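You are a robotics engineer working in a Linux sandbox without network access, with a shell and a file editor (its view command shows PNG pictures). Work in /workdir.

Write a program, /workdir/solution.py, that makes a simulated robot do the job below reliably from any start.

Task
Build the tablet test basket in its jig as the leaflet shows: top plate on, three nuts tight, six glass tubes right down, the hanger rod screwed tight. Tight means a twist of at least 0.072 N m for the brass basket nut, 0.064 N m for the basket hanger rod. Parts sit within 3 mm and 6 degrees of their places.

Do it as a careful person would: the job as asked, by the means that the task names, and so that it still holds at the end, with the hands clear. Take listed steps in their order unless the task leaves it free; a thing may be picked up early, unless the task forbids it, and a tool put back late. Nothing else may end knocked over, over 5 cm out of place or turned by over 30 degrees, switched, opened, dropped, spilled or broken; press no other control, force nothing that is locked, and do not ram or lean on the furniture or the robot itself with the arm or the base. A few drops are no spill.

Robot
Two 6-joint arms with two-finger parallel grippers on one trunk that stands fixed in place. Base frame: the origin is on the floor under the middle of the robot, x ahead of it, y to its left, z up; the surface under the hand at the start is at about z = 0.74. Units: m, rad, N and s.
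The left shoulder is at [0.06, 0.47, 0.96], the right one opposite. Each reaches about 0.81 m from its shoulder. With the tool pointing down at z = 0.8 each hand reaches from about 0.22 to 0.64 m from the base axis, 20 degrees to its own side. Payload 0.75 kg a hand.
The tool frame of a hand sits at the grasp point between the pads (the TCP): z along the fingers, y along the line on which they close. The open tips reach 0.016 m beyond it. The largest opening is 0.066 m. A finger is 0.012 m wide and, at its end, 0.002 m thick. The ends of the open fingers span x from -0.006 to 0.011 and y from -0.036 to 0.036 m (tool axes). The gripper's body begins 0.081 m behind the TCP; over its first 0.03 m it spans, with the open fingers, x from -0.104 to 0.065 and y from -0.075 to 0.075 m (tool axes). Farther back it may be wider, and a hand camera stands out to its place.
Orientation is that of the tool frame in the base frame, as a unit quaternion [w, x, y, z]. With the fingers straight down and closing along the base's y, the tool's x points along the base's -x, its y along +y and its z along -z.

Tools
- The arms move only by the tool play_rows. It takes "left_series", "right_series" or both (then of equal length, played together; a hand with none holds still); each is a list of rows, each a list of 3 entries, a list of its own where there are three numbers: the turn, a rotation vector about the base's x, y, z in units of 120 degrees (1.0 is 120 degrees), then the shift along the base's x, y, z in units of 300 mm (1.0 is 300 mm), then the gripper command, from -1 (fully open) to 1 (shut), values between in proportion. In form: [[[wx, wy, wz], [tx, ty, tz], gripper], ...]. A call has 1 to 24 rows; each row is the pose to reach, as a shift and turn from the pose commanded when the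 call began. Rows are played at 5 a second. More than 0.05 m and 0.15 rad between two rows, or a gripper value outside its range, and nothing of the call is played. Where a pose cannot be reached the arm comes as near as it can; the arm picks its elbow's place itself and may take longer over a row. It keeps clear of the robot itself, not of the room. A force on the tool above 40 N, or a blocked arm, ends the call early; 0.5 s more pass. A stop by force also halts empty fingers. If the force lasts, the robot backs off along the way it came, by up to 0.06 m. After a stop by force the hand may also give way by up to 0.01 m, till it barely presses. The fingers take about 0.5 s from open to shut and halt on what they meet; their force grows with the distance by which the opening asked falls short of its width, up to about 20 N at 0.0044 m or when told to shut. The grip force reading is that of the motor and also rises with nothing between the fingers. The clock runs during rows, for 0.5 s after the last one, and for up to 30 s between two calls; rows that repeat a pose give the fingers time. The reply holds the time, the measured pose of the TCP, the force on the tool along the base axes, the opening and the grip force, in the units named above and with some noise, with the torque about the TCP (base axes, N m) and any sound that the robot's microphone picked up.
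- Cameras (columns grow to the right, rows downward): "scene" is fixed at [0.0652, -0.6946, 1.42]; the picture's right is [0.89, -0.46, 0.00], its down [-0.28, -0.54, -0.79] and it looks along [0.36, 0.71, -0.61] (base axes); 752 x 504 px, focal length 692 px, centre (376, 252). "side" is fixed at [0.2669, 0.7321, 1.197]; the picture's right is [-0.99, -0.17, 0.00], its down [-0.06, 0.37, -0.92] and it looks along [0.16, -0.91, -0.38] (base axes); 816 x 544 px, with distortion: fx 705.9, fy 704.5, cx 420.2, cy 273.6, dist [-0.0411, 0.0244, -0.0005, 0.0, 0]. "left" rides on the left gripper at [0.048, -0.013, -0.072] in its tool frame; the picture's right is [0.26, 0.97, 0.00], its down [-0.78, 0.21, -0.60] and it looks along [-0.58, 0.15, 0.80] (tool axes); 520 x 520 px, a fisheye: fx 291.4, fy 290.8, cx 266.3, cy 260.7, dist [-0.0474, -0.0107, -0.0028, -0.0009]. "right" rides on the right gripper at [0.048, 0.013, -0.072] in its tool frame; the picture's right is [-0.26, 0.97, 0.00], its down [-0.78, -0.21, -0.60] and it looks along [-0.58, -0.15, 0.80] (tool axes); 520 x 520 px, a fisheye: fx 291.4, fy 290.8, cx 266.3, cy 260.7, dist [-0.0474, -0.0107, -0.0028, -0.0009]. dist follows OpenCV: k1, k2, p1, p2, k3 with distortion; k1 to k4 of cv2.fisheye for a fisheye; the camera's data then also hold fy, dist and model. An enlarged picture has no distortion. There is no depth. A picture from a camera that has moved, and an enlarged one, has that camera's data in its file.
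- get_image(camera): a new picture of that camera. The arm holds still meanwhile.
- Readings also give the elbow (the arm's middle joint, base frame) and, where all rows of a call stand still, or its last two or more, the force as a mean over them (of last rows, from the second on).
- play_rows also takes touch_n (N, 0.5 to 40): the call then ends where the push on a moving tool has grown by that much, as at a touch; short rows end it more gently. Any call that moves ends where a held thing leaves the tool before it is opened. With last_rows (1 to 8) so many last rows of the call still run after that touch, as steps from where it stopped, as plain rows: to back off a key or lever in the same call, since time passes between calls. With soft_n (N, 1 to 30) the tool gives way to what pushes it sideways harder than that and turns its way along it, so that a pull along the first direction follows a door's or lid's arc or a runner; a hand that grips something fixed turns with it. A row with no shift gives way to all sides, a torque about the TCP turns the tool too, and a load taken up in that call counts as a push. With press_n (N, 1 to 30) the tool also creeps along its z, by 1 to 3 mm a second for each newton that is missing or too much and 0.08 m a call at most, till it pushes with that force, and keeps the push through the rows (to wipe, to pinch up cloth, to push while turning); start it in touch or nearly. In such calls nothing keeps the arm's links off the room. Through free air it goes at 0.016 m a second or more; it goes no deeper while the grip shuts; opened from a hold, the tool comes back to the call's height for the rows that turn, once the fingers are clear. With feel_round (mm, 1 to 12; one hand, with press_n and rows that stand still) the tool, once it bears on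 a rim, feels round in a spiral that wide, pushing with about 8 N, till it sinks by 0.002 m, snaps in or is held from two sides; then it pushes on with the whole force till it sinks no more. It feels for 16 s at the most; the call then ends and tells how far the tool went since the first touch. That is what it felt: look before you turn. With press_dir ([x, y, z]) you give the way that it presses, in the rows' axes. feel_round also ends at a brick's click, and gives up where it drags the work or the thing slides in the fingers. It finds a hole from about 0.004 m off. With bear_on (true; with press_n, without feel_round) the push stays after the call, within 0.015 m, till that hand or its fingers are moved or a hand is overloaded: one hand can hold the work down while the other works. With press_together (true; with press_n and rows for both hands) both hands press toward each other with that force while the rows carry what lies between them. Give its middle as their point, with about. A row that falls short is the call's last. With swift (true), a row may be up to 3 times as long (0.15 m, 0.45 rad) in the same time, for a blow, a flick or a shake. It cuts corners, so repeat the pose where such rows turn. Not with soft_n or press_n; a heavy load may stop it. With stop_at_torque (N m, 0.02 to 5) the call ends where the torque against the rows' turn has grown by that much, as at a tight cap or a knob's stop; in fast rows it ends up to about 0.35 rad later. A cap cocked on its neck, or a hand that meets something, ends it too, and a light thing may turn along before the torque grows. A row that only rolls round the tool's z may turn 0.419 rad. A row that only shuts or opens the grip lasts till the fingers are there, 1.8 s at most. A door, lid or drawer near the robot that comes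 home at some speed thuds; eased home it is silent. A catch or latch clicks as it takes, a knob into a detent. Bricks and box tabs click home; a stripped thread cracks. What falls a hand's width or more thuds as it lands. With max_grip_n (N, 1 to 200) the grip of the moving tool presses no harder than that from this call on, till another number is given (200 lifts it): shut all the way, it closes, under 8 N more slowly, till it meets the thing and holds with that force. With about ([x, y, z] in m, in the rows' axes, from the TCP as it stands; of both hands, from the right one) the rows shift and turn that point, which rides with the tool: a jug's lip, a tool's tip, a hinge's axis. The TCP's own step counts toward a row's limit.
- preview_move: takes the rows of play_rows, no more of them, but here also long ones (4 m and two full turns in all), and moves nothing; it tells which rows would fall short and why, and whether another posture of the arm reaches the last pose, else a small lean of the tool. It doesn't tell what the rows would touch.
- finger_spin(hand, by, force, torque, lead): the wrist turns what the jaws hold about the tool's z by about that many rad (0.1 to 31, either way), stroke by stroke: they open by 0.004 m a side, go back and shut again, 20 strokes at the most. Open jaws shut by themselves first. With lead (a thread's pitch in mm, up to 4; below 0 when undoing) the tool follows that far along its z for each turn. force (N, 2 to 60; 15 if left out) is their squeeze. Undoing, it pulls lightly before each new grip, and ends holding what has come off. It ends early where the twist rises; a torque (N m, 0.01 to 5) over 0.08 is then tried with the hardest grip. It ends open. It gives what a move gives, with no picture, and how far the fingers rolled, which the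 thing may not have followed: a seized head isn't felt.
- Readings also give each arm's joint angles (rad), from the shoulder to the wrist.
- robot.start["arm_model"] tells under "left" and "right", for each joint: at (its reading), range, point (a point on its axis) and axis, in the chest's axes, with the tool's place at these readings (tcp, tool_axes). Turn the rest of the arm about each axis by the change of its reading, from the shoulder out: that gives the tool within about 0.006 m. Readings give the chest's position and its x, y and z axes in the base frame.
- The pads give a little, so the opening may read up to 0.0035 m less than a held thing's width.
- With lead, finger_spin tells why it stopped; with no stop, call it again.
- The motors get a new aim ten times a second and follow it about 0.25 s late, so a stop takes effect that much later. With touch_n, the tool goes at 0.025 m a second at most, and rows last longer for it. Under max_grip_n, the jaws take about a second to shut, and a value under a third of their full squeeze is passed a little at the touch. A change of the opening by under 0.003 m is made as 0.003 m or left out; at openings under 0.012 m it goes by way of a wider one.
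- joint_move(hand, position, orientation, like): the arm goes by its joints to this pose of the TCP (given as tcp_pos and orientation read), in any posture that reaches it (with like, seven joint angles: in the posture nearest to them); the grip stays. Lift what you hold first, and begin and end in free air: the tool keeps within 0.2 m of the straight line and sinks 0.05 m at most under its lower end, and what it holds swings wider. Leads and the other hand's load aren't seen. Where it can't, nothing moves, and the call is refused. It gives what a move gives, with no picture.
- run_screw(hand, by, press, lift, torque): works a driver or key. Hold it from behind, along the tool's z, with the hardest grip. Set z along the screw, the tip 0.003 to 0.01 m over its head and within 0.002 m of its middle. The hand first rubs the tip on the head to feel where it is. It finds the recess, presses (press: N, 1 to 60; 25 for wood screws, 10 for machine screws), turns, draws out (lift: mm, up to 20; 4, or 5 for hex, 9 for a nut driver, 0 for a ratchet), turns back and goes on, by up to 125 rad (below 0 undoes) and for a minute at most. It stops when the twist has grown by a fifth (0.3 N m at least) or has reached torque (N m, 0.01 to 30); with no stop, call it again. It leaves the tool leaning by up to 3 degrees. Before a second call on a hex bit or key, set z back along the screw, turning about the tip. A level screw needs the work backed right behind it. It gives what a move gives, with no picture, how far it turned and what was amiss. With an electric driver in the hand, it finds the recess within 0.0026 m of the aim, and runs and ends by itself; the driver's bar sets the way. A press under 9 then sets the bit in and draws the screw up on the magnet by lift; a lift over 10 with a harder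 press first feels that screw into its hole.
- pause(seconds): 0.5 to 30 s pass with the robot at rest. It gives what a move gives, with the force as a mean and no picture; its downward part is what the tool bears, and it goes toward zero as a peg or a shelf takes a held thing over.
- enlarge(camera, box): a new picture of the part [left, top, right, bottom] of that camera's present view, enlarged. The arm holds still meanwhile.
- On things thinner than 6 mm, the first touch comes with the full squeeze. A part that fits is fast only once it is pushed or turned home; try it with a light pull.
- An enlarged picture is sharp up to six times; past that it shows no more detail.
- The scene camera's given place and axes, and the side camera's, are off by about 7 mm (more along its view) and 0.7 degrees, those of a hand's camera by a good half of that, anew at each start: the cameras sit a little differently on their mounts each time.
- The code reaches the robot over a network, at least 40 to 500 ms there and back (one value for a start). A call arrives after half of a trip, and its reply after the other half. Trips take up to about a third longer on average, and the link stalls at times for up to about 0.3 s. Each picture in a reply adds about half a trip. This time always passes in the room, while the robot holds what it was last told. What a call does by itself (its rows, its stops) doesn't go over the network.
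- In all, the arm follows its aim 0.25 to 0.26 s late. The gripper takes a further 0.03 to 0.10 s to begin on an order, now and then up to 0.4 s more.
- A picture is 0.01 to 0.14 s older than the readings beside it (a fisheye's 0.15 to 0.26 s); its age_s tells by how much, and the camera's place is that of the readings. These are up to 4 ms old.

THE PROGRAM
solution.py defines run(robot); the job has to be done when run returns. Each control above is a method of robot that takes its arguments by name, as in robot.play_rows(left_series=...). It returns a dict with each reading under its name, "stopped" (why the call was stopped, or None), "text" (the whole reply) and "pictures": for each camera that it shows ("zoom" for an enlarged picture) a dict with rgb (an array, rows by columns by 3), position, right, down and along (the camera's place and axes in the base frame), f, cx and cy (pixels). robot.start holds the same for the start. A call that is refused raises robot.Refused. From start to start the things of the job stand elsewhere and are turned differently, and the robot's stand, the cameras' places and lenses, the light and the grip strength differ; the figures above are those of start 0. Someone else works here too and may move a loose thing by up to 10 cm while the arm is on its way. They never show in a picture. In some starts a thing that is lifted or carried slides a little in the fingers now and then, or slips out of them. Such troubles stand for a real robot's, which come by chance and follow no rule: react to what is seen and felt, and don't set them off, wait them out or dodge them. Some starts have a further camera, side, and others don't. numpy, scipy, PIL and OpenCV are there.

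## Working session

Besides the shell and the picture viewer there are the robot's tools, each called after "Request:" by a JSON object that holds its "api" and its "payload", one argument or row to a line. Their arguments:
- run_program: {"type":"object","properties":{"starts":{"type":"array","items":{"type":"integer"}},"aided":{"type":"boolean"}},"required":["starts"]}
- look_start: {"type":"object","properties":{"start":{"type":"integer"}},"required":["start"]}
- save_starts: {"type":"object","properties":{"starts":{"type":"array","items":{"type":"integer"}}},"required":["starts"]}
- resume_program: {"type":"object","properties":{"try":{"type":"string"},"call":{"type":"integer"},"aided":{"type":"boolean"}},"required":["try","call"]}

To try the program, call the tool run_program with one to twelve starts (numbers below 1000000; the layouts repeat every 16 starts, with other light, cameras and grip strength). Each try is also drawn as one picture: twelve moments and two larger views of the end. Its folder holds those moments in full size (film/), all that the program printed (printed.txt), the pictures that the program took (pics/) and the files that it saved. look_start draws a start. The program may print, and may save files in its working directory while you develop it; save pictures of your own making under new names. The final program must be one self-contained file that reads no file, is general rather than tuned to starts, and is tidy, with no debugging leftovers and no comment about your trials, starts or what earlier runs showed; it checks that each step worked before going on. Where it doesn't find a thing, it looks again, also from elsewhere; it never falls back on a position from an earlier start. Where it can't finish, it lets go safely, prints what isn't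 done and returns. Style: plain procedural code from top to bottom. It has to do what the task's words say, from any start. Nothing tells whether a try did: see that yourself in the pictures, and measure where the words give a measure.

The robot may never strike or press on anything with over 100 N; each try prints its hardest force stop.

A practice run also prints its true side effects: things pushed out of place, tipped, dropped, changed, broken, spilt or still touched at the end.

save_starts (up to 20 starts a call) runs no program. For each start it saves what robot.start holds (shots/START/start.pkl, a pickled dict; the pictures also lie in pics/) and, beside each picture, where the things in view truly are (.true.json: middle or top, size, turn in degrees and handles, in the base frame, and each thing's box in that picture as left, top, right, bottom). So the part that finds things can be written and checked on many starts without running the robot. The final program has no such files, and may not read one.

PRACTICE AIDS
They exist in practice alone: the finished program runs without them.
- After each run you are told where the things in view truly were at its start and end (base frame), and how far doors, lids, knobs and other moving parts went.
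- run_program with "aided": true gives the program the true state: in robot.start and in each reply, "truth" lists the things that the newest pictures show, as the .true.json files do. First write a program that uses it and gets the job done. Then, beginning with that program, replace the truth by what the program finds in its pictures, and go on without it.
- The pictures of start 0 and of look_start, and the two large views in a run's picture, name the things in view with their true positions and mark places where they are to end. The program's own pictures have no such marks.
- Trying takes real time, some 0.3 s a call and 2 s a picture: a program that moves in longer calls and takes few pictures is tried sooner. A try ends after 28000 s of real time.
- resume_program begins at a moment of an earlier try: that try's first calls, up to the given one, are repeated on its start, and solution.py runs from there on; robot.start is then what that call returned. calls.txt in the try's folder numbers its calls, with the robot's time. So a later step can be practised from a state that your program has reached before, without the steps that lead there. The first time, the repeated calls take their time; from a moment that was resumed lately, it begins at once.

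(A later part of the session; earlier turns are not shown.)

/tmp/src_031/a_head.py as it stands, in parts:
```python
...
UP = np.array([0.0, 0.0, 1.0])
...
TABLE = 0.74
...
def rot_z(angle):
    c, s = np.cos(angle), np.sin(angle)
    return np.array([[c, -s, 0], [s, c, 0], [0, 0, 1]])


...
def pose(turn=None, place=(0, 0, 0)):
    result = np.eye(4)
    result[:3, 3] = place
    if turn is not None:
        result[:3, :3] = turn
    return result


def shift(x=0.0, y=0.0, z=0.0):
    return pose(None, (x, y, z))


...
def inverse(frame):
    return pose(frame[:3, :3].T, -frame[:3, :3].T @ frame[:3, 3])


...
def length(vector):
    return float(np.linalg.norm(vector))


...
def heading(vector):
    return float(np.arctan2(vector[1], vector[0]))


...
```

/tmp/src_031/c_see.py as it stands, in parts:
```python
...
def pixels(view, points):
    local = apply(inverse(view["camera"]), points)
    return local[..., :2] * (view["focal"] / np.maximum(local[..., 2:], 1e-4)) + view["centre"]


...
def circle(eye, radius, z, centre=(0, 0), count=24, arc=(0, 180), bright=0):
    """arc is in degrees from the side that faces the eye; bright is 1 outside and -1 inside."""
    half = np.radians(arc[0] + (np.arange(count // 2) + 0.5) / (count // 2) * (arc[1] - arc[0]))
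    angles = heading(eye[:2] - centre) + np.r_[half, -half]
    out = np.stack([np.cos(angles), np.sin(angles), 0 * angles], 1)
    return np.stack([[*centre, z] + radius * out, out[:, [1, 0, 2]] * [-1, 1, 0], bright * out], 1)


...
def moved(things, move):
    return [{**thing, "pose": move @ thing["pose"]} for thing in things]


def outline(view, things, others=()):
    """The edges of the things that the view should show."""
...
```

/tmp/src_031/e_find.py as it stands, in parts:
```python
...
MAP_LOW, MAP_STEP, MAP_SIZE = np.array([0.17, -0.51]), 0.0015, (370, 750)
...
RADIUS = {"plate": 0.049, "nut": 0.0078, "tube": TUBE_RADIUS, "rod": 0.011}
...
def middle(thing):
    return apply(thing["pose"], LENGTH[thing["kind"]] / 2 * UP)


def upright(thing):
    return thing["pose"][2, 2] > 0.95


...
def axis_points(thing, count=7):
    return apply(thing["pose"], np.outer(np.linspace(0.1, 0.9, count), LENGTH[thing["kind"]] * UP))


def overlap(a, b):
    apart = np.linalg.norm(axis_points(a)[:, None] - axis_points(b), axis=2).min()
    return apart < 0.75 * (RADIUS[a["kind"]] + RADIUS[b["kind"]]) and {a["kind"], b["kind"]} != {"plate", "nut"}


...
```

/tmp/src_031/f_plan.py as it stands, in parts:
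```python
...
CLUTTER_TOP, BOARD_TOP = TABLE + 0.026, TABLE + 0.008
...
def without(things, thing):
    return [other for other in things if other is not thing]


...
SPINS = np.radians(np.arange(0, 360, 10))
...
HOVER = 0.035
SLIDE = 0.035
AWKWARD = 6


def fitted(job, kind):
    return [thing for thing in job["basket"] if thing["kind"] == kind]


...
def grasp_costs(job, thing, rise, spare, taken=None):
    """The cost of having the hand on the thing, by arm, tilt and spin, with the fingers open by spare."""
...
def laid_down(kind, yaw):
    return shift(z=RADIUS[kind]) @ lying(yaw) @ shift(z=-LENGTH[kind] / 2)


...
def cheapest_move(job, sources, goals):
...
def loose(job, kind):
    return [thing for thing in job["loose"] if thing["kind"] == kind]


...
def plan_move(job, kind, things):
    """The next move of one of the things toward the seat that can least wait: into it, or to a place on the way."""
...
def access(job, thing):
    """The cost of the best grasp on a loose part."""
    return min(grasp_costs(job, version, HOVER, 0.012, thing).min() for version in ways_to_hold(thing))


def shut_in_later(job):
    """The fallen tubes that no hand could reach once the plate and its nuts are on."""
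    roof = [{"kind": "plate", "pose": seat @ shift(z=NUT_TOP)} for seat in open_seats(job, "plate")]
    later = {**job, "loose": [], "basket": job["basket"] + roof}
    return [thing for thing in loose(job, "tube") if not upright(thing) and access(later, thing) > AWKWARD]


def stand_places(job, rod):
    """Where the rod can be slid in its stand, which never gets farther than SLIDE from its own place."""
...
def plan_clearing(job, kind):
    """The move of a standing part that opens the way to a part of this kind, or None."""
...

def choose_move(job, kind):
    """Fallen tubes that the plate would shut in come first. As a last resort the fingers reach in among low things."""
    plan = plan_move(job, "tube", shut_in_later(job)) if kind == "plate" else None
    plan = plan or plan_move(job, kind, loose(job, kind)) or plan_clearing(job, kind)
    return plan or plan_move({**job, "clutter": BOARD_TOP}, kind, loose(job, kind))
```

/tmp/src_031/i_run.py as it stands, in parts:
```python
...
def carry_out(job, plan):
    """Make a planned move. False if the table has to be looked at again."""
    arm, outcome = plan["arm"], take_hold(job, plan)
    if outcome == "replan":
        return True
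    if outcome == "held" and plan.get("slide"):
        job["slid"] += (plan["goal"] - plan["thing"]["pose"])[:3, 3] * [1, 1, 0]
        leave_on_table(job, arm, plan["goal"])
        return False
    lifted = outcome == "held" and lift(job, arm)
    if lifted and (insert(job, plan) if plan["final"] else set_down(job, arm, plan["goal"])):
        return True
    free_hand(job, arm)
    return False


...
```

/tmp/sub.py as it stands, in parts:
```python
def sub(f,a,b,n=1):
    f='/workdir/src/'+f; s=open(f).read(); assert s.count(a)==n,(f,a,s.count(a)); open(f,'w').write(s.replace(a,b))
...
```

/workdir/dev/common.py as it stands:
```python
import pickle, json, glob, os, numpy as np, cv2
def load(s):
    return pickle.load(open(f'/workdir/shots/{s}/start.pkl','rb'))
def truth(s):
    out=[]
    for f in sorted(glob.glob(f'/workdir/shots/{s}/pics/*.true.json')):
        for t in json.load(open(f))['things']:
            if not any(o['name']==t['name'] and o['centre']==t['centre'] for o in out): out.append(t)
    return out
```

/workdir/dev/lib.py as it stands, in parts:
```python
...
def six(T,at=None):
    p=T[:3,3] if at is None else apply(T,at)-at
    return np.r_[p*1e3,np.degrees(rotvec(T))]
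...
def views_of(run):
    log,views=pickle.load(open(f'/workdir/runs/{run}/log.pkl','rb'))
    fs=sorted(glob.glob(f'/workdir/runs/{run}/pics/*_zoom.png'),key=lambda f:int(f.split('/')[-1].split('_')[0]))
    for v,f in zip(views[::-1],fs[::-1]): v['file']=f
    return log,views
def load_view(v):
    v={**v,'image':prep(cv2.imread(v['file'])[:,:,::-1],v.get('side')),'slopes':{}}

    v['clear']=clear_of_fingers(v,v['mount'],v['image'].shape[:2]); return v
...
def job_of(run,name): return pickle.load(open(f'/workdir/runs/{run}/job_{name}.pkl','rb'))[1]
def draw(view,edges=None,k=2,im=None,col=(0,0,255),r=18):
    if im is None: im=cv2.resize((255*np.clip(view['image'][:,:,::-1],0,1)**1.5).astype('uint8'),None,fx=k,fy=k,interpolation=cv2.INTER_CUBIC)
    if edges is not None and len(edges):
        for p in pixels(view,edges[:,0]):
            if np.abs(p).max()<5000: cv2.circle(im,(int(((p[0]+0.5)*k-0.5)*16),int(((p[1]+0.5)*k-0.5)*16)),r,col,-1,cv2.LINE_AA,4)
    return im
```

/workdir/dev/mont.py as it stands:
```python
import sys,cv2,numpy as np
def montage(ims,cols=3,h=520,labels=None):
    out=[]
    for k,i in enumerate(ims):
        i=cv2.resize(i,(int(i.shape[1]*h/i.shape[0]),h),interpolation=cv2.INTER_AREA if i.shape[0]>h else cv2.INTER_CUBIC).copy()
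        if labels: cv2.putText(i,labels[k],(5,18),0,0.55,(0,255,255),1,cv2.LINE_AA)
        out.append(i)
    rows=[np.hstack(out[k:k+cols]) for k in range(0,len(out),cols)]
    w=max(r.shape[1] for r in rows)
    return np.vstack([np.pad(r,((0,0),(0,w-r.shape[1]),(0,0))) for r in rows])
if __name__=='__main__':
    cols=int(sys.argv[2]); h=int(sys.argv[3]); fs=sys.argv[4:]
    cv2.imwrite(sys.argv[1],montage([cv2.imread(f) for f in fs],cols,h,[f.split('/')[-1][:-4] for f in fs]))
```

```bash
cd /workdir; grep -E "survey|False|None|NONE|lost|slide|sound|REFUSED|PLAN|SAVED" runs/032_start88/dev.txt | cut -c1-260 | tail -40; ls runs/032_start88 runs/032_start88/film; tail -30 runs/032_start88/dev.txt | cut -c1-250
```

```text
[241 304s cpu23] survey ['j', 'p'] nut(490,148) tube(440,7) nut(428,188) tube(470,-185) tube(334,-61) tube(327,-112) tube(404,-130) rod(550,263) tube(319,-163) nut(517,249,lying)
[241 304s cpu25] PLAN nut left final tilt 0 cost 1.1 from [490. 148. 749.] to [373.  49. 824.] grip 5
[241 304s cpu25] SAVED 
[266 346s cpu26] SAVED 
[274 361s cpu27]     turn (np.float64(4.71), False) h 2.2 [-0.28  0.15 -0.72] w 14.3 F [ 5.3 -6.8 -0.4] Mz -0.03 roll 0.03 [([0.371, 0.045, 0.835], 86.0, 0)]
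[276 370s cpu27]     turn (np.float64(4.71), False) h 1.6 [-0.56  0.1  -0.69] w 13.9 F [ 4.9 -8.4 -0.7] Mz 0.04 roll -0.04 [([0.371, 0.044, 0.834], 173.0, 0)]
[278 378s cpu27]     turn (np.float64(4.71), False) h 1.1 [-0.89  0.25 -0.96] w 13.9 F [ 1.9 -3.6 -2. ] Mz -0.02 roll 0.02 [([0.371, 0.045, 0.834], -98.0, 0)]
[280 387s cpu27]     turn (np.float64(4.71), False) h 0.6 [-1.67 -0.23 -0.63] w 13.9 F [ 3.  -7.   0.2] Mz 0.01 roll -0.01 [([0.372, 0.044, 0.833], -8.0, 0)]
[282 395s cpu27]     turn (np.float64(4.71), False) h 0.1 [-1.   -0.47 -1.22] w 13.9 F [ 3.5 -7.  -1.7] Mz 0.03 roll -0.03 [([0.372, 0.044, 0.833], 81.0, 0)]
[284 404s cpu27]     turn (np.float64(4.71), False) h -0.4 [-1.12 -0.75 -0.21] w 13.9 F [ 3.6 -6.1  0.5] Mz 0.06 roll -0.06 [([0.372, 0.044, 0.832], 171.0, 0)]
[287 414s cpu27]     turn (np.float64(4.71), False) h -1.0 [-0.81 -0.26 -1.66] w 13.9 F [ 2.4 -5.6 -0.9] Mz 0.02 roll -0.02 [([0.372, 0.044, 0.832], -100.0, 0)]
[290 425s cpu27]     turn (np.float64(4.7), False) h -1.5 [-0.56 -0.03 -0.53] w 13.9 F [ 3.2 -3.7 -2.9] Mz 0.11 roll -0.11 [([0.372, 0.044, 0.831], -9.0, 0)]
[304 449s cpu28] PLAN nut left final tilt 0 cost 1.3 from [428. 188. 746.] to [373. 120. 824.] grip 5
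[304 449s cpu28] SAVED 
[330 485s cpu29] SAVED 
[338 500s cpu30]     turn (np.float64(4.71), False) h 2.2 [ 0.09 -1.04  0.56] w 14.3 F [ 5.  -5.8 -0.7] Mz 0.02 roll -0.02 [([0.371, 0.115, 0.835], -137.0, 0)]
[340 509s cpu30]     turn (np.float64(4.71), False) h 1.7 [ 0.07 -0.71  0.33] w 14.3 F [ 5.5 -5.8 -2. ] Mz 0.02 roll -0.02 [([0.371, 0.116, 0.834], -49.0, 0)]
[342 517s cpu30]     turn (np.float64(4.71), False) h 1.1 [ 0.56 -0.88  0.02] w 13.9 F [ 2.8 -2.9 -0.4] Mz -0.02 roll 0.02 [([0.372, 0.116, 0.834], 38.0, 0)]
[344 526s cpu30]     turn (np.float64(4.71), False) h 0.6 [ 0.38 -0.29 -0.04] w 13.9 F [ 3.6 -5.9 -1.4] Mz 0.03 roll -0.03 [([0.372, 0.116, 0.833], 127.0, 0)]
[346 534s cpu30]     turn (np.float64(4.71), False) h 0.1 [ 0.38 -0.58 -0.22] w 13.9 F [ 3.4 -5.8  0.1] Mz 0.03 roll -0.03 [([0.372, 0.116, 0.833], -144.0, 0)]
[348 542s cpu30]     turn (np.float64(4.71), False) h -0.4 [-0.31 -0.14 -0.79] w 13.9 F [ 6.6 -8.  -1.8] Mz 0.02 roll -0.02 [([0.371, 0.116, 0.832], -54.0, 0)]
[351 553s cpu30]     turn (np.float64(4.71), False) h -1.0 [-0.37 -1.29  0.94] w 13.9 F [ 3.9 -4.4 -2.5] Mz 0.01 roll -0.01 [([0.371, 0.115, 0.831], 36.0, 0)]
[365 580s cpu33] PLAN nut NONE
[365 580s cpu33] PLAN nut NONE
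[365 580s cpu36] PLAN nut NONE
[438 662s cpu41] survey ['j', 'p', 'n', 'n'] tube(469,-184) tube(404,-131) tube(441,7) nut(516,249,lying) tube(327,-112) rod(549,263) tube(335,-61) tube(320,-164)
[438 662s cpu44] PLAN nut NONE
[438 662s cpu45] PLAN nut NONE
[438 662s cpu48] PLAN nut NONE
[511 752s cpu54] survey ['j', 'p', 'n', 'n'] tube(441,6) tube(404,-131) rod(550,263) tube(327,-112) tube(335,-61) nut(517,249,lying) tube(320,-163) tube(470,-184)
[511 752s cpu57] PLAN nut NONE
[511 752s cpu57] PLAN nut NONE
[511 752s cpu60] PLAN nut NONE
[585 845s cpu66] survey ['j', 'p', 'n', 'n'] tube(440,6) tube(335,-61) tube(469,-185) tube(327,-112) tube(319,-164) tube(404,-131) rod(550,264)
[585 845s cpu66] PLAN nut NONE
[659 930s cpu72] survey ['j', 'p', 'n', 'n'] tube(441,6) tube(404,-130) tube(327,-112) tube(334,-61) tube(470,-184) nut(517,249,lying) rod(550,263) tube(319,-163)
[659 930s cpu75] PLAN nut NONE
[659 930s cpu75] PLAN nut NONE
[659 930s cpu78] PLAN nut NONE
[733 1023s cpu84] survey ['j', 'p', 'n', 'n'] tube(440,6) tube(469,-185) tube(404,-130) tube(327,-112) rod(549,263) tube(334,-61) tube(319,-163) nut(517,249,lying)
runs/032_start88:
calls.txt
dev.txt
film
film.png
job_136.pkl
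job_157.pkl
job_241.pkl
job_266.pkl
job_304.pkl
job_330.pkl
log.pkl
pics
printed.txt
solution.py

runs/032_start88/film:
00_0s.png
01_36s.png
02_73s.png
03_114s.png
04_164s.png
05_234s.png
06_334s.png
07_472s.png
08_678s.png
09_792s.png
10_929s.png
11_1030s.png
[352 558s cpu30]     regrip True h 0.5 [-0.31 -1.63 -1.19] w 13.9 F [ 1.4 -2.8  0.6] Mz 0.01 roll -0.01 
[353 564s cpu30]   ! play_rows stopped in row 24 (left hand): the torque grew by the amount asked; the commanded pose is now the measured one
[354 565s cpu30]     turn (np.float64(4.7), True) h -1.5 [-0.09 -0.37  0.56] w 13.9 F [-0.9  0.9  0.6] Mz 0.03 roll -0.03 [([0.371, 0.116, 0.831], 126.0, 0)]
[355 568s cpu30]     regrip True h 0.0 [ 0.65 -0.67  0.79] w 13.9 F [-0.9  0.3 -0.2] Mz 0.01 roll -0.01 
[356 570s cpu30]   ! play_rows stopped in row 3 (left hand): the torque grew by the amount asked; the commanded pose is now the measured one
[357 570s cpu30]     turn (np.float64(0.24), True) h -1.5 [ 0.41 -1.3   2.  ] w 13.9 F [-1.9  0.4  0.3] Mz 0.01 roll -0.01 [([0.371, 0.115, 0.831], 110.0, 0)]
[358 573s cpu30]     regrip True h 0.0 [-0.85  0.14 -1.17] w 13.9 F [ 0.9  0.3 -0.1] Mz 0.01 roll -0.01 
[359 575s cpu30]   ! play_rows stopped in row 4 (left hand): the torque grew by the amount asked; the commanded pose is now the measured one
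[360 576s cpu30]     turn (np.float64(0.15), True) h -1.5 [ 0.27 -0.48  0.9 ] w 13.9 F [-0.2  1.1  0.6] Mz -0.05 roll 0.05 [([0.372, 0.115, 0.832], 103.0, 0)]
[365 580s cpu30]   inspect [-0.13  0.07  0.59 -0.25  0.59 -0.  ] ['0.60', '0.63', '0.57'] [([0.372, 0.116, 0.831], 103.0, 0)]
[365 580s cpu30] screw_down True [([0.372, 0.116, 0.831], 103.0, 0)]
[365 580s cpu33] PLAN nut NONE
[365 580s cpu33] PLAN nut NONE
[365 580s cpu36] PLAN nut NONE
[438 662s cpu41] survey ['j', 'p', 'n', 'n'] tube(469,-184) tube(404,-131) tube(441,7) nut(516,249,lying) tube(327,-112) rod(549,263) tube(335,-61) tube(320,-164)
[438 662s cpu44] PLAN nut NONE
[438 662s cpu45] PLAN nut NONE
[438 662s cpu48] PLAN nut NONE
[511 752s cpu54] survey ['j', 'p', 'n', 'n'] tube(441,6) tube(404,-131) rod(550,263) tube(327,-112) tube(335,-61) nut(517,249,lying) tube(320,-163) tube(470,-184)
[511 752s cpu57] PLAN nut NONE
[511 752s cpu57] PLAN nut NONE
[511 752s cpu60] PLAN nut NONE
[585 845s cpu66] survey ['j', 'p', 'n', 'n'] tube(440,6) tube(335,-61) tube(469,-185) tube(327,-112) tube(319,-164) tube(404,-131) rod(550,264)
[585 845s cpu66] PLAN nut NONE
[659 930s cpu72] survey ['j', 'p', 'n', 'n'] tube(441,6) tube(404,-130) tube(327,-112) tube(334,-61) tube(470,-184) nut(517,249,lying) rod(550,263) tube(319,-163)
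[659 930s cpu75] PLAN nut NONE
[659 930s cpu75] PLAN nut NONE
[659 930s cpu78] PLAN nut NONE
[733 1023s cpu84] survey ['j', 'p', 'n', 'n'] tube(440,6) tube(469,-185) tube(404,-130) tube(327,-112) rod(549,263) tube(334,-61) tube(319,-163) nut(517,249,lying)
[734 1030s cpu84] END rss 345 MB
```

```bash
cd /workdir; sed -n 1,34p runs/032_start88/dev.txt | cut -c1-260; cat src/g_hand.py
```

```text
[32 45s cpu3] calibrated left True 7
[63 89s cpu6] calibrated right True 7
[136 168s cpu13] survey ['j'] nut(428,188) tube(440,6) nut(452,282) nut(490,149) tube(404,-131) rod(550,263) tube(470,-186) tube(335,-61) tube(319,-163) tube(327,-112) plate(276,277)
[136 168s cpu13] PLAN plate left final tilt 0 cost 0.0 from [276. 277. 752.] to [394.  84. 818.] grip 10
[136 168s cpu13] SAVED 
[139 179s cpu13]   find_again [-0.32 -0.61 -0.16 -0.05 -0.01 -0.06] ['0.76']
[141 183s cpu13]     settle True [-0.91 -0.15  0.58]
[142 184s cpu13]   fetch held w 12.6 g 32.9 F [-1.5  1.1  0.7]
[145 188s cpu14]     held True [ 0.03 -0.03  0.27 -0.24  0.55  0.21] ['0.81', '0.81']
[148 194s cpu14]     held True [ 0.04 -0.   -0.02 -0.07 -0.07  0.05] ['0.76', '0.76']
[148 194s cpu14]     seat (array([-0.11, -0.06, -0.25,  0.12, -0.04, -0.04]), 'part', array([-0.68, -0.31, 20.12, -0.06, -0.1 , -0.13])) ['0.59']
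[149 196s cpu14]     lower 16.5  left [-1.02 -0.3  18.6  -0.15  0.15  0.21] w 12.6 g 33.0 F [ 0.   1.3 -0.2] M [-0.06 -0.03  0.01]
[151 198s cpu14]     settle True [-0.51 -0.31 -1.6 ]
[152 200s cpu14]     lower 7.5  left [ 0.25 -0.56  5.46 -0.04 -0.42  0.17] w 12.6 g 32.5 F [-2.9  2.3 -1.6] M [-0.1  -0.06  0.03]
[152 200s cpu14]     snag 12 True
[153 201s cpu14]     lower -1.0  left [-0.7  -0.11  0.03 -0.11 -0.01  0.  ] w 12.6 g 32.6 F [ 1.  -2.4  2. ] M [0.1  0.09 0.02]
[153 201s cpu14]   enter True [([0.393, 0.079, 0.83], 30.0, 0)]
[157 205s cpu14]   inspect [-0.79 -0.07 -0.54 -0.18  0.14  0.06] ['0.54', '0.71', '0.26'] [([0.393, 0.079, 0.83], 30.0, 0)]
[157 205s cpu14] move_one True
[157 205s cpu16] PLAN nut left final tilt 0 cost 0.9 from [452. 282. 746.] to [373.  49. 824.] grip 5
[157 205s cpu16] SAVED 
[161 214s cpu16]   find_again [-1.   -1.11  0.24 -0.    0.    0.  ] ['0.54']
[163 217s cpu16]     settle True [0.78 0.23 1.06]
[164 219s cpu16]   fetch held w 13.9 g 33.1 F [-0.4 -0.4 -0.4]
[165 221s cpu16]   ! play_rows stopped in row 8 (left hand): the held thing left the tool; the commanded pose is now the measured one
[166 222s cpu16]   free_hand nut w 0.0
[168 225s cpu16] move_one False
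[241 304s cpu23] survey ['j', 'p'] nut(490,148) tube(440,7) nut(428,188) tube(470,-185) tube(334,-61) tube(327,-112) tube(404,-130) rod(550,263) tube(319,-163) nut(517,249,lying)
[241 304s cpu25] PLAN nut left final tilt 0 cost 1.1 from [490. 148. 749.] to [373.  49. 824.] grip 5
[241 304s cpu25] SAVED 
[245 320s cpu25]   find_again [-1.12  0.08  0.26  0.01 -0.   -0.  ] ['0.53']
[247 324s cpu25]     settle True [ 0.03  0.42 -0.23]
[248 325s cpu25]   fetch held w 14.6 g 33.0 F [ 3.7 -4.1  0.1]
[251 329s cpu25]     held True [ 0.89 -0.41 -2.85  0.01  0.22  0.  ] ['0.53', '0.78']


# ---------------------------------------------------------------- taking a part

def ball_round(thing):
    return middle(thing), np.hypot(RADIUS[thing["kind"]], LENGTH[thing["kind"]] / 2) + 0.012


def find_again(job, arm, thing):
    """The thing's pose as the hovering hand sees it, or None if it is no longer there."""
    views, others = [look_at(arm, *ball_round(thing))], job["basket"] + without(job["loose"], thing)
    thing = moved([thing], scan(views, [thing], others, [np.eye(4)], 0.007, 0.001))[0]
    move, share = match(views, [thing], others, freedom(thing, 0.002), 0.0015)
    return oriented(views, moved([thing], move)[0])["pose"] if share > CONVINCING[thing["kind"]] else None


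def in_hand(arm):
    return moved([arm["held"]], located(arm))[0]


def tool_for(arm, place):
    """The tool's pose that brings the held part to this place."""
    return place @ inverse(arm["held"]["pose"])


def still_held(arm):
    return -0.0045 < arm["width"] - GRIP_WIDTH[arm["held"]["kind"]] < 0.003


def measure_held(job, arm, view):
    """Find how the part sits in the fingers, also after it has slid or swung between them."""
    thing, tool = in_hand(arm), located(arm)
    kind, axis = thing["kind"], thing["pose"][:3, 2]
    across = unit(np.cross(tool[:3, 1], axis))
    pivot = pose(np.stack([across, np.cross(axis, across), axis], 1), apply(thing["pose"], grip_height(thing) * UP))
    spread = [0.01, 0.04, 0.03 * (kind == "plate"), 0.002, 0.0007, 0.001]
    small = [shift(z=z) @ pose(rot_y(angle)) for z in (0, -0.003, -0.006)
             for angle in np.radians(np.arange(-15, 16, 3))]
    large = [shift(z=z) @ pose(rot_y(angle) @ rot_z(spin)) for z in np.arange(-0.008, 0.003, 0.002)
             for angle in np.radians(np.arange(-30, 31, 3)) for spin in ((-0.1, 0, 0.1) if kind == "plate" else (0,))]
    fits = []
    for slides, span in (([np.eye(4)], 0), (small, 0.002), (large, 0.005)):
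        first = scan([view], [thing], job["basket"], slides, span, 0.001, pivot)
        move, share = match([view], moved([thing], first), job["basket"], spread, 0.002, first @ pivot)
        shown = len(outline(view, moved([thing], move @ first), job["basket"]))
        fits.append(((share - 0.2 - 0.05 * len(fits)) * shown, share, move @ first))
        if len(fits) > 1 and max(result[1] for result in fits) > CONVINCING[kind] + 0.1:
            break
    _, share, move = max(fits, key=lambda result: result[0])
    if share > CONVINCING[kind]:
        arm["held"]["pose"] = inverse(tool) @ move @ thing["pose"]
    return share > CONVINCING[kind]


def check_held(job, arm):
    return still_held(arm) and measure_held(job, arm, look_at(arm, *ball_round(in_hand(arm))))


def settle(arm, tool, point, sideways, upward):
    """Aim again until this point of the tool is where the pose has it. False if it stays well off."""
    for attempt in range(4):
        off = apply(located(arm), point) - apply(tool, point)
        error = max(length(off[:2]) / sideways, abs(off[2]) / upward)
        if error < 1 + 0.3 * attempt or attempt == 3:
            return error < 2
        glide(arm, tool)


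def take_hold(job, plan):
    """Shut the fingers on the planned part. Returns "held", "replan" if it lies a little otherwise, or "lost"."""
    arm, thing, version = plan["arm"], plan["thing"], plan["version"]
    planned = hold_on(version, plan["take"], plan["tilt"])
    make_way(job, arm)
    arrived = travel(job, arm, shift(z=HOVER) @ planned, GRIP_WIDTH[thing["kind"]] + 0.012)
    seen = find_again(job, arm, thing) if arrived else None
    if seen is None:
        return "lost"
    part = moved([version], seen @ inverse(thing["pose"]))[0]
    thing["pose"] = seen
    tool = hold_on(part, plan["take"], plan["tilt"])
    if length(tool[:3, 3] - planned[:3, 3]) > 0.005 or length(rotvec(tool @ inverse(planned))) > 0.15:
        return "replan"
    if not (glide(arm, shift(z=0.6 * HOVER) @ tool) and glide(arm, tool) and settle(arm, tool, PAD, 0.0015, 0.0015)):
        tips = apply(located(arm), PAD + np.outer([1, -1], [0, arm["width"] / 2, 0]))
        job["bumps"] += [[x, y, 0.002, z] for x, y, z in tips]
        return "lost"
    part = moved([part], inverse(located(arm)))[0]
    set_fingers(arm, 0)
    arm["held"] = moved([part], shift(y=-apply(part["pose"], grip_height(part) * UP)[1]))[0]
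    job["loose"] = without(job["loose"], thing)
    return "held" if still_held(arm) else "lost"


def lift(job, arm):
    return glide(arm, shift(z=HOVER) @ located(arm)) and check_held(job, arm)


def let_go(arm, opening):
    arm["held"] = None
    set_fingers(arm, opening)
    glide(arm, shift(z=0.022) @ located(arm))


def leave_on_table(job, arm, place):
    """Bring the held part straight to this place on the table and let go of it."""
    kind = arm["held"]["kind"]
    glide(arm, tool_for(arm, place), 0.003)
    job["loose"].append({"kind": kind, "pose": pose(place[:3, :3], [*in_hand(arm)["pose"][:2, 3], place[2, 3]])})
    let_go(arm, GRIP_WIDTH[kind] + 0.012)


def set_down(job, arm, place):
    """Carry the held part to a place on the table. False if it is lost on the way."""
    travel(job, arm, tool_for(arm, shift(z=0.02) @ place))
    if not check_held(job, arm):
        return False
    glide(arm, tool_for(arm, shift(z=0.008) @ place))
    leave_on_table(job, arm, shift(z=-0.0015) @ place)
    return True


# ---------------------------------------------------------------- fitting a part

THREAD = {"nut": 0.0042, "rod": 0.0042}
SNAGS = {"plate": [LEAD_IN["plate"]], "tube": [LEAD_IN["tube"], SHOULDER + PLATE_TOP - FLOOR, 0.010 - FLOOR]}


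def basket_move(job, views, pivot, also=()):
    """How the jig and its plate are displaced in these pictures, or None if they don't show."""
    bodies, others, fits = job["basket"][:2], job["basket"][2:] + list(also), []
    others = [{**thing, "kind": "fitted tube"} if thing["kind"] == "tube" and thing["pose"][2, 3] < TABLE + 0.03
              else thing for thing in others]
    for first in (np.eye(4), scan(views, bodies, others, [shift(z=z) for z in (-0.002, 0, 0.002)], 0.004, 0.001)):
        move, share = match(views, moved(bodies, first), others, [0.006] * 3 + [0.002] * 3, 0.002, first @ pivot)
        fits.append((share, move @ first))
    share, move = max(fits, key=lambda result: result[0])
    return move if share > 0.3 else None


def basket_views(job, arm, thing):
    wide = look_at(arm, job["basket"][0]["pose"][:3, 3] + 0.05 * UP, 0.07)
    return [wide] if thing["kind"] == "plate" else [wide, look_at(arm, *ball_round(thing))]


def sight_seat(job, arm, seat):
    """Take basket and held part from the same place. Returns the seat's pose as this hand sees it, or None."""
    if not still_held(arm):
        return None
    views = basket_views(job, arm, in_hand(arm))
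    move = basket_move(job, views, seat, [in_hand(arm)]) if measure_held(job, arm, views[-1]) else None
    return None if move is None else move @ seat


def inspect(job, arm, thing):
    """The pose in which a part that was let go sits on the basket, or None if it isn't there."""
    for step_back in (0, 0.015):
        if step_back:
            glide(arm, shift(z=step_back) @ located(arm))
        views = basket_views(job, arm, thing)
        move = basket_move(job, views, thing["pose"], [thing])
        if move is None:
            continue
        spread = [0.02, 0.02, 0.02 * (thing["kind"] == "plate"), 0.002, 0.002, 0.002]
        fits = [(*match(views, moved([thing], move @ shift(z=z)), moved(job["basket"], move), spread, 0.002), z)
                for z in (0, 0.0055)]
        better, share, z = max(fits, key=lambda result: result[1] - 15 * result[2])
        if share > 0.7 * CONVINCING[thing["kind"]]:
            return inverse(move) @ better @ move @ shift(z=z) @ thing["pose"]
    return None


def lower(arm, seat, height, step=0.004):
    """Bring the held part to this height over its seat. Returns how far it stayed above that."""
    glide(arm, tool_for(arm, seat @ shift(z=height)), step)
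    return (inverse(seat) @ in_hand(arm)["pose"])[2, 3] - height


def line_up(arm, seat, height):
    lower(arm, seat, height, 0.007)
    settle(arm, tool_for(arm, seat @ shift(z=height)), arm["held"]["pose"][:3, 3], 0.0007, 0.0015)


def pass_snag(arm, seat, height):
    """Lower the held part past an edge at this height. If it lands on the edge, lift it and swing its foot aside."""
    for attempt in range(4):
        pivot = shift(z=height + 0.06)
        aimed = seat @ pivot @ pose(rot(0.015 * (attempt > 0) * rot_z(2.1 * attempt)[:, 0])) @ inverse(pivot)
        line_up(arm, aimed, height + 0.004)
        if lower(arm, aimed, height - 0.005) < 0.0025:
            return True
    return False


def through_hole(job, seat):
    """A tube's seat, leaning so that it passes through the middle of the plate's hole."""
    holes = apply(job["basket"][1]["pose"], [[*socket, PLATE_TOP / 2] for socket in SOCKETS]) - seat[:3, 3]
    return pose(swing(UP, min(holes, key=length)) @ seat[:3, :3], seat[:3, 3])


def enter(job, arm, seat, seen):
    """One try at bringing the held part from above its seat down into it, or onto its thread."""
    kind = arm["held"]["kind"]
    if kind not in THREAD:
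        if not all(pass_snag(arm, seen, height) for height in SNAGS[kind]):
            return False
        return kind == "tube" or lower(arm, seen, -0.001) < 0.0035
    line_up(arm, seen, LEAD_IN[kind] + 0.0035)
    lower(arm, seen, THREAD[kind] - 0.002, 0.003)
    seen = sight_seat(job, arm, seat)
    if seen is None:
        return False
    foot = (inverse(seen) @ in_hand(arm)["pose"])[:3, 3]
    return length(foot[:2]) + foot[2] < THREAD[kind] + 0.0038


def insert(job, plan):
    """Put the held part into its seat, let go and see where it is. False if that doesn't show or it won't go in."""
    arm, kind = plan["arm"], plan["thing"]["kind"]
    seat = through_hole(job, plan["goal"]) if kind == "tube" else plan["goal"]
    if not travel(job, arm, tool_for(arm, seat @ shift(z=LEAD_IN[kind] + 0.008))) and still_held(arm):
        return False
    seen = seat
    for attempt in range(6):
        sighted = sight_seat(job, arm, seat)
        seen = seen if sighted is None else sighted
        if sighted is not None and enter(job, arm, seat, seen) or not still_held(arm):
            break
        lower(arm, seen, LEAD_IN[kind] + 0.008 + 0.004 * (attempt % 2), 0.008)
    else:
        return False
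    let_go(arm, GRIP_WIDTH[kind] + 0.005)
    thing = {"kind": kind, "pose": seat @ shift(z=THREAD.get(kind, 0))}
    sits = inspect(job, arm, thing)
    if sits is not None and off_seat(thing, sits) < 0.003:
        job["basket"].append({**thing, "pose": levelled(sits, seat[2, 3])} if kind == "plate" else thing)
        return True
    job["unsure"].append(thing)
    if sits is not None:
        job["loose"].append({**thing, "pose": sits})
    return sits is not None
```

View /workdir/runs/032_start88/film.png

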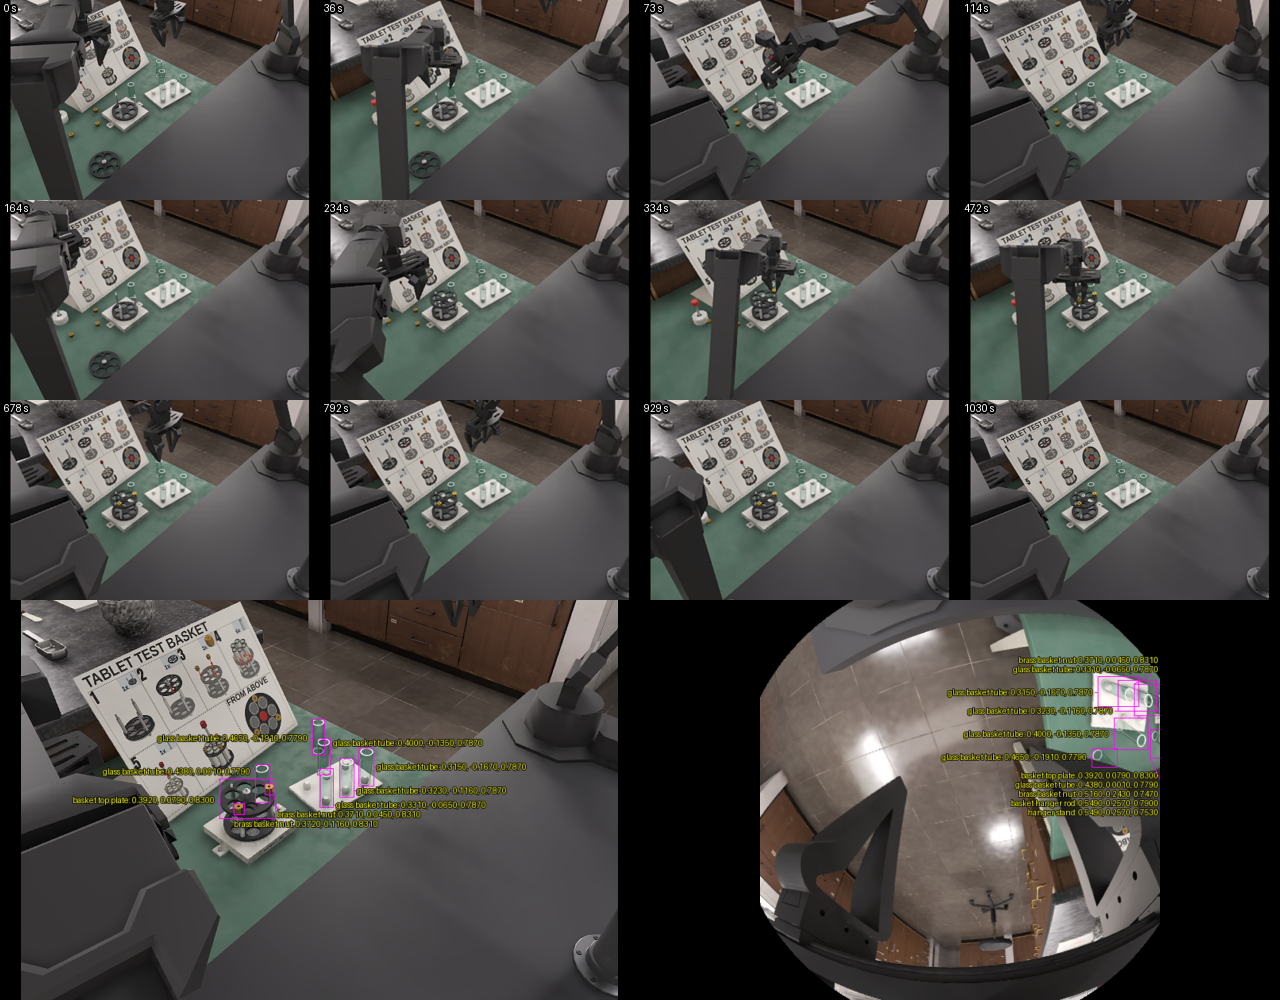

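```bash
cd /workdir/dev; cat > z3.py <<'E'
exec(open('lib.py').read())
job=job_of('032_start88',330)
nut=[t for t in loose(job,'nut') if not upright(t)][0]; rod=loose(job,'rod')[0]
job['loose']=[t for t in job['loose'] if t['kind']!='nut' or t is nut]
print(nut['pose'],rod['pose'][:3,3])
print('access',access(job,nut), 'no rod',access({**job,'loose':without(job['loose'],rod)},nut), 'low',access({**job,'clutter':BOARD_TOP},nut))
print('places',[p[:3,3] for p in stand_places(job,rod)])
print('rod grasp',grasp_costs(job,rod,HOVER,0.012,rod).min())
f=job['free']; im=cv2.applyColorMap((np.clip(f/0.04,0,1)*255).astype('uint8'),cv2.COLORMAP_VIRIDIS)
for t in job['loose']:
    for p in axis_points(t):
        cv2.circle(im,tuple(np.round((p[:2]-MAP_LOW)/MAP_STEP).astype(int).tolist()),int(RADIUS[t['kind']]/MAP_STEP),(0,0,255),1)
log,views=views_of('032_start88')
vs=[v for v in views if 365<v['n']<440]
vs=sorted(vs,key=lambda v:length(pixels(v,middle(nut))-v['side']/2)+3000*length(v['camera'][:3,3]-middle(nut)))[:2]
ims=[cv2.resize(im[380:650,100:370],None,fx=3,fy=3)]
for v in vs:
    v=load_view(v); ims.append(draw(v,outline(v,[nut]),2,r=10))
cv2.imwrite('m.png',montage(ims,3,640))
E
python3 z3.py
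```

```text
[[ 0.01 -0.96  0.29  0.51]
 [ 0.03  0.29  0.96  0.24]
 [-1.    0.    0.03  0.75]
 [ 0.    0.    0.    1.  ]] [0.55 0.26 0.74]
access inf no rod inf low inf
places []
rod grasp 0.0010718026052732401
```

View /workdir/dev/m.png

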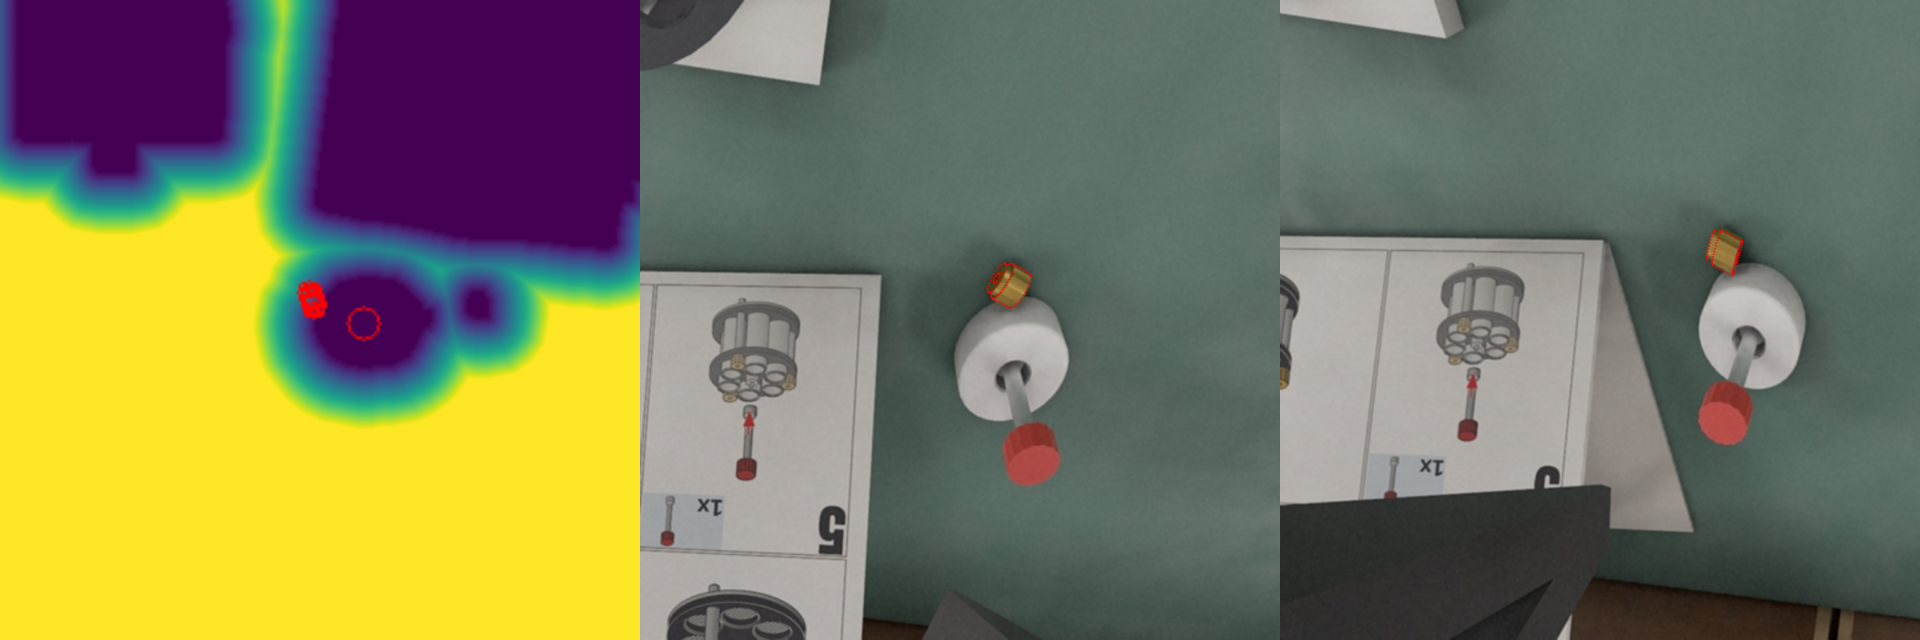

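```bash
cd /workdir/dev; cat > /tmp/e2.py <<'E'
exec(open('/tmp/sub.py').read())
sub('f_plan.py','''def choose_move(job, kind):
    """Fallen tubes that the plate would shut in come first. As a last resort the fingers reach in among low things."""
    plan = plan_move(job, "tube", shut_in_later(job)) if kind == "plate" else None
    plan = plan or plan_move(job, kind, loose(job, kind)) or plan_clearing(job, kind)
    return plan or plan_move({**job, "clutter": BOARD_TOP}, kind, loose(job, kind))
''','''def plan_dragging(job, kind):
    """The move that draws a nut into the open after it has rolled against something, or None.

    It is taken off centre, by its faces or by its sides, as if it stood upright.
    """
    best, square = {"cost": np.inf}, np.where(abs(np.sin(2 * SPINS)) < 0.1, 0, np.inf)
    for nut in [thing for thing in loose(job, kind) if kind == "nut" and not upright(thing)]:
        rest = {**job, "loose": without(job["loose"], nut)}
        standing = pose(rot_z(heading(nut["pose"][:, 2])), middle(nut) - RADIUS[kind] * UP)
        for way in [standing[:3, :3] @ rot_z(angle)[:, 0] for angle in np.radians(np.arange(0, 360, 45))]:
            onward = 1 + access(rest, moved([nut], shift(*(DRAG * way)))[0])
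            if onward < best["cost"]:
                track = [{"kind": kind, "pose": shift(*(far * way)) @ standing} for far in np.linspace(0.003, DRAG, 4)]
                costs = square + np.max([grasp_costs(rest, stop, HOVER, 0.012) for stop in track], 0)
                plan = cheapest_move(job, [(nut, track[0], costs)], [(track[-1], costs, onward)])
                best = min(best, {**plan, "slide": True}, key=lambda entry: entry["cost"])
    return best if best["cost"] < np.inf else None


def choose_move(job, kind):
    """Fallen tubes that the plate would shut in come first. As a last resort the fingers reach in among low things."""
    plan = plan_move(job, "tube", shut_in_later(job)) if kind == "plate" else None
    plan = plan or plan_move(job, kind, loose(job, kind)) or plan_dragging(job, kind) or plan_clearing(job, kind)
    low = {**job, "clutter": BOARD_TOP}
    return plan or plan_move(low, kind, loose(job, kind)) or plan_dragging(low, kind)
''')
sub('f_plan.py','''SLIDE = 0.035
''','''SLIDE = 0.035
DRAG = 0.04
''')
sub('i_run.py','''        job["slid"] += (plan["goal"] - plan["thing"]["pose"])[:3, 3] * [1, 1, 0]
''','''        if plan["thing"]["kind"] == "rod":
            job["slid"] += (plan["goal"] - plan["thing"]["pose"])[:3, 3] * [1, 1, 0]
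''')
E
python3 /tmp/e2.py
cat >> z3.py <<'E'
t=time.time(); p=plan_dragging(job,'nut'); print(time.time()-t, p and (p['cost'],p['arm']['hand'],np.degrees([p['tilt'],p['take']]),p['version']['pose'][:3,3]*1e3,p['goal'][:3,3]*1e3,six(inverse(p['version']['pose'])@p['goal'])))
E
python3 z3.py | tail -1
cat > z4.py <<'E'
exec(open('lib.py').read())
import os
rng=np.random.default_rng(int(sys.argv[1])); t0=time.time()
runs=[r for r in sorted(os.listdir('/workdir/runs')) if r[:3] in('028','030','032') and glob.glob(f'/workdir/runs/{r}/job_*.pkl')]
while time.time()-t0<float(sys.argv[2]):
    run=runs[rng.integers(len(runs))]
    ns=sorted(int(f.split('_')[-1][:-4]) for f in glob.glob(f'/workdir/runs/{run}/job_*.pkl'))
    job=job_of(run,ns[1])
    if not fitted(job,'plate') or not loose(job,'nut'): continue
    nuts=loose(job,'nut'); job['loose']=[t for t in job['loose'] if t['kind']!='nut']
    f=job['free']; ys,xs=np.nonzero(abs(f-0.0075)<0.0009); P=MAP_LOW+MAP_STEP*np.c_[xs,ys]
    jig=job['basket'][0]['pose'][:2,3]
    d=np.min([np.linalg.norm(P-a,axis=1) for a in [jig]+[middle(n)[:2] for n in nuts]],0)
    ok=np.nonzero((d<0.11)&(P[:,0]>0.23))[0]; i=rng.choice(ok)
    g=cv2.GaussianBlur(f,(0,0),2); gr=np.array([g[ys[i],xs[i]+1]-g[ys[i],xs[i]-1],g[ys[i]+1,xs[i]]-g[ys[i]-1,xs[i]]])
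    rel=rng.choice([90,-90,90,-90,70,-110,45,0,180])
    nut={'kind':'nut','pose':shift(*P[i],TABLE)@laid_down('nut',heading(gr)+np.radians(rel))}
    if any(overlap(nut,o) for o in job['loose']): continue
    job['loose'].append(nut); low={**job,'clutter':BOARD_TOP}
    res=[]
    for name,fn in (('move',lambda:plan_move(job,'nut',[nut])),('drag',lambda:plan_dragging(job,'nut')),('clear',lambda:plan_clearing(job,'nut')),('lowmove',lambda:plan_move(low,'nut',[nut])),('lowdrag',lambda:plan_dragging(low,'nut'))):
        p=fn()
        if p:
            res.append('%s %.1f tilt %.0f'%(name,p['cost'],np.degrees(p['tilt'])))
            if name=='move' or len(res)>1: break
    rod=loose(job,'rod')
    print(run,np.round(P[i]*1e3),'jig %.0f rod %.0f'%(1e3*length(P[i]-jig),1e3*length(P[i]-middle(rod[0])[:2]) if rod else -1),'rel',rel,res or 'NONE',flush=True)
E
(python3 z4.py 1 240 > /tmp/z4a.txt &) ; python3 z4.py 2 240 > /tmp/z4b.txt; sleep 10; cat /tmp/z4a.txt /tmp/z4b.txt; cat r1.py | head -30
```

```text
4.253050327301025 None
030_start65 [527. 180.] jig 85 rod 176 rel 45 NONE
032_start91 [455.  43.] jig 92 rod 306 rel -90 NONE
032_start83 [569. 360.] jig 253 rod 38 rel 90 ['drag 3.9 tilt 20', 'lowdrag 3.0 tilt 10']
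028_start76 [534. 178.] jig 188 rod 40 rel -90 ['drag 3.2 tilt 20', 'lowmove 13.5 tilt -90']
032_start83 [413.  78.] jig 86 rod 303 rel -90 ['lowmove 13.0 tilt -90', 'lowdrag 4.9 tilt 10']
030_start69 [383.   0.] jig 82 rod 212 rel 90 ['lowmove 18.3 tilt 81']
032_start86 [524. 322.] jig 142 rod 41 rel 0 ['move 8.2 tilt 72']
030_start67 [614. 296.] jig 216 rod 40 rel 90 NONE
030_start64 [506. 157.] jig 174 rod 38 rel -90 ['drag 2.6 tilt 20', 'lowmove 14.8 tilt 81']
028_start76 [402. -58.] jig 85 rod 303 rel 70 NONE
032_start96 [551. -86.] jig 92 rod 233 rel -90 ['drag 5.3 tilt 28', 'lowdrag 5.3 tilt 28']
030_start44 [618. 200.] jig 258 rod 47 rel -90 NONE
030_start66 [587. 104.] jig 144 rod 211 rel 90 NONE
032_start105 [473. -46.] jig 80 rod 313 rel 90 ['lowmove 14.4 tilt -80']
030_start66 [373. 177.] jig 86 rod 209 rel -90 ['drag 4.6 tilt 20', 'lowmove 22.8 tilt 81']
032_start96 [506. 139.] jig 156 rod 38 rel 180 ['move 14.7 tilt 110']
028_start67 [624. 254.] jig 191 rod 82 rel 90 ['drag 11.1 tilt 44', 'lowmove 13.6 tilt -90']
030_start67 [556. 347.] jig 236 rod 38 rel 90 ['drag 4.1 tilt 20', 'lowdrag 3.4 tilt 20']
032_start85 [336.  19.] jig 92 rod 222 rel 90 ['drag 3.8 tilt 20', 'lowmove 15.1 tilt 90']
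028_start76 [588.  39.] jig 157 rod 155 rel 0 ['move 9.3 tilt -70']
030_start64 [514. -89.] jig 76 rod 237 rel -90 ['lowmove 15.2 tilt -80']
030_start73 [646. 198.] jig 224 rod 68 rel 45 NONE
032_start96 [419. -60.] jig 86 rod 241 rel 0 ['move 10.3 tilt -70']
028_start65 [522. 207.] jig 98 rod 151 rel 90 ['drag 2.8 tilt 10', 'lowmove 12.2 tilt 81']
028_start71 [367.   2.] jig 98 rod 193 rel 90 ['drag 1.3 tilt 10', 'lowmove 12.5 tilt 81']
030_start69 [336.  19.] jig 92 rod 221 rel -90 ['drag 4.2 tilt 20', 'lowmove 14.4 tilt 90']
032_start105 [647.  62.] jig 152 rod 188 rel 45 NONE
030_start76 [546. 224.] jig 233 rod 40 rel -90 ['drag 2.6 tilt 20', 'lowmove 14.1 tilt 90']
028_start71 [508.  -4.] jig 95 rod 53 rel 180 ['lowmove 12.2 tilt 90']
032_start91 [587. 324.] jig 241 rod 43 rel 45 NONE
030_start38 [662. 221.] jig 169 rod 171 rel 90 ['lowmove 13.4 tilt 90', 'lowdrag 11.7 tilt 20']
028_start70 [424. 201.] jig 75 rod 199 rel -90 ['drag 4.4 tilt 28', 'lowmove 14.6 tilt -80']
030_start71 [511. -34.] jig 81 rod 53 rel 45 NONE
032_start87 [560.  18.] jig 151 rod 35 rel 45 ['lowmove 7.8 tilt -52', 'lowdrag 9.9 tilt 36']
032_start96 [629.   4.] jig 138 rod 167 rel 180 NONE
032_start88 [468.  39.] jig 87 rod 239 rel 70 NONE
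030_start69 [437. 150.] jig 78 rod 57 rel 45 NONE
exec(open('lib.py').read())
ims=[]
for run,n in (('022_start0',249),('022_start0',252),('022_start0',258),('022_start9',None),('022_start14',None),('023_start18',490)):
    log,views=views_of(run)
    if n is None: n=[v['n'] for v in views if v['held'] and v['held']['kind']=='rod'][0]
    v=load_view([v for v in views if v['n']==n][0])
    m=max([l[3] for l in log if l[1]=='match' and n in l[2] and l[3][0][0]['kind']=='rod'],key=lambda m:m[2]); P=m[0][0]['pose']
    eye=apply(inverse(P),v['camera'][:3,3]); R,H=float(sys.argv[1]),float(sys.argv[2])
    E=carried(P,np.vstack([circle(eye,R,0,arc=(0,90),count=12),circle(eye,R,H,count=24),flanks(eye,0.004,H,0.074)]))
    k=8; c=pixels(v,apply(P,0.008*UP)); im=draw(v,E,k=k,r=24); h=int(0.016*v['focal']/length(eye)*k)
    x,y=(c*k).astype(int); ims.append(cv2.resize(im[y-h:y+h,x-h:x+h],(450,450)))
cv2.imwrite('a.png',np.vstack([np.hstack(ims[:3]),np.hstack(ims[3:])]))
```

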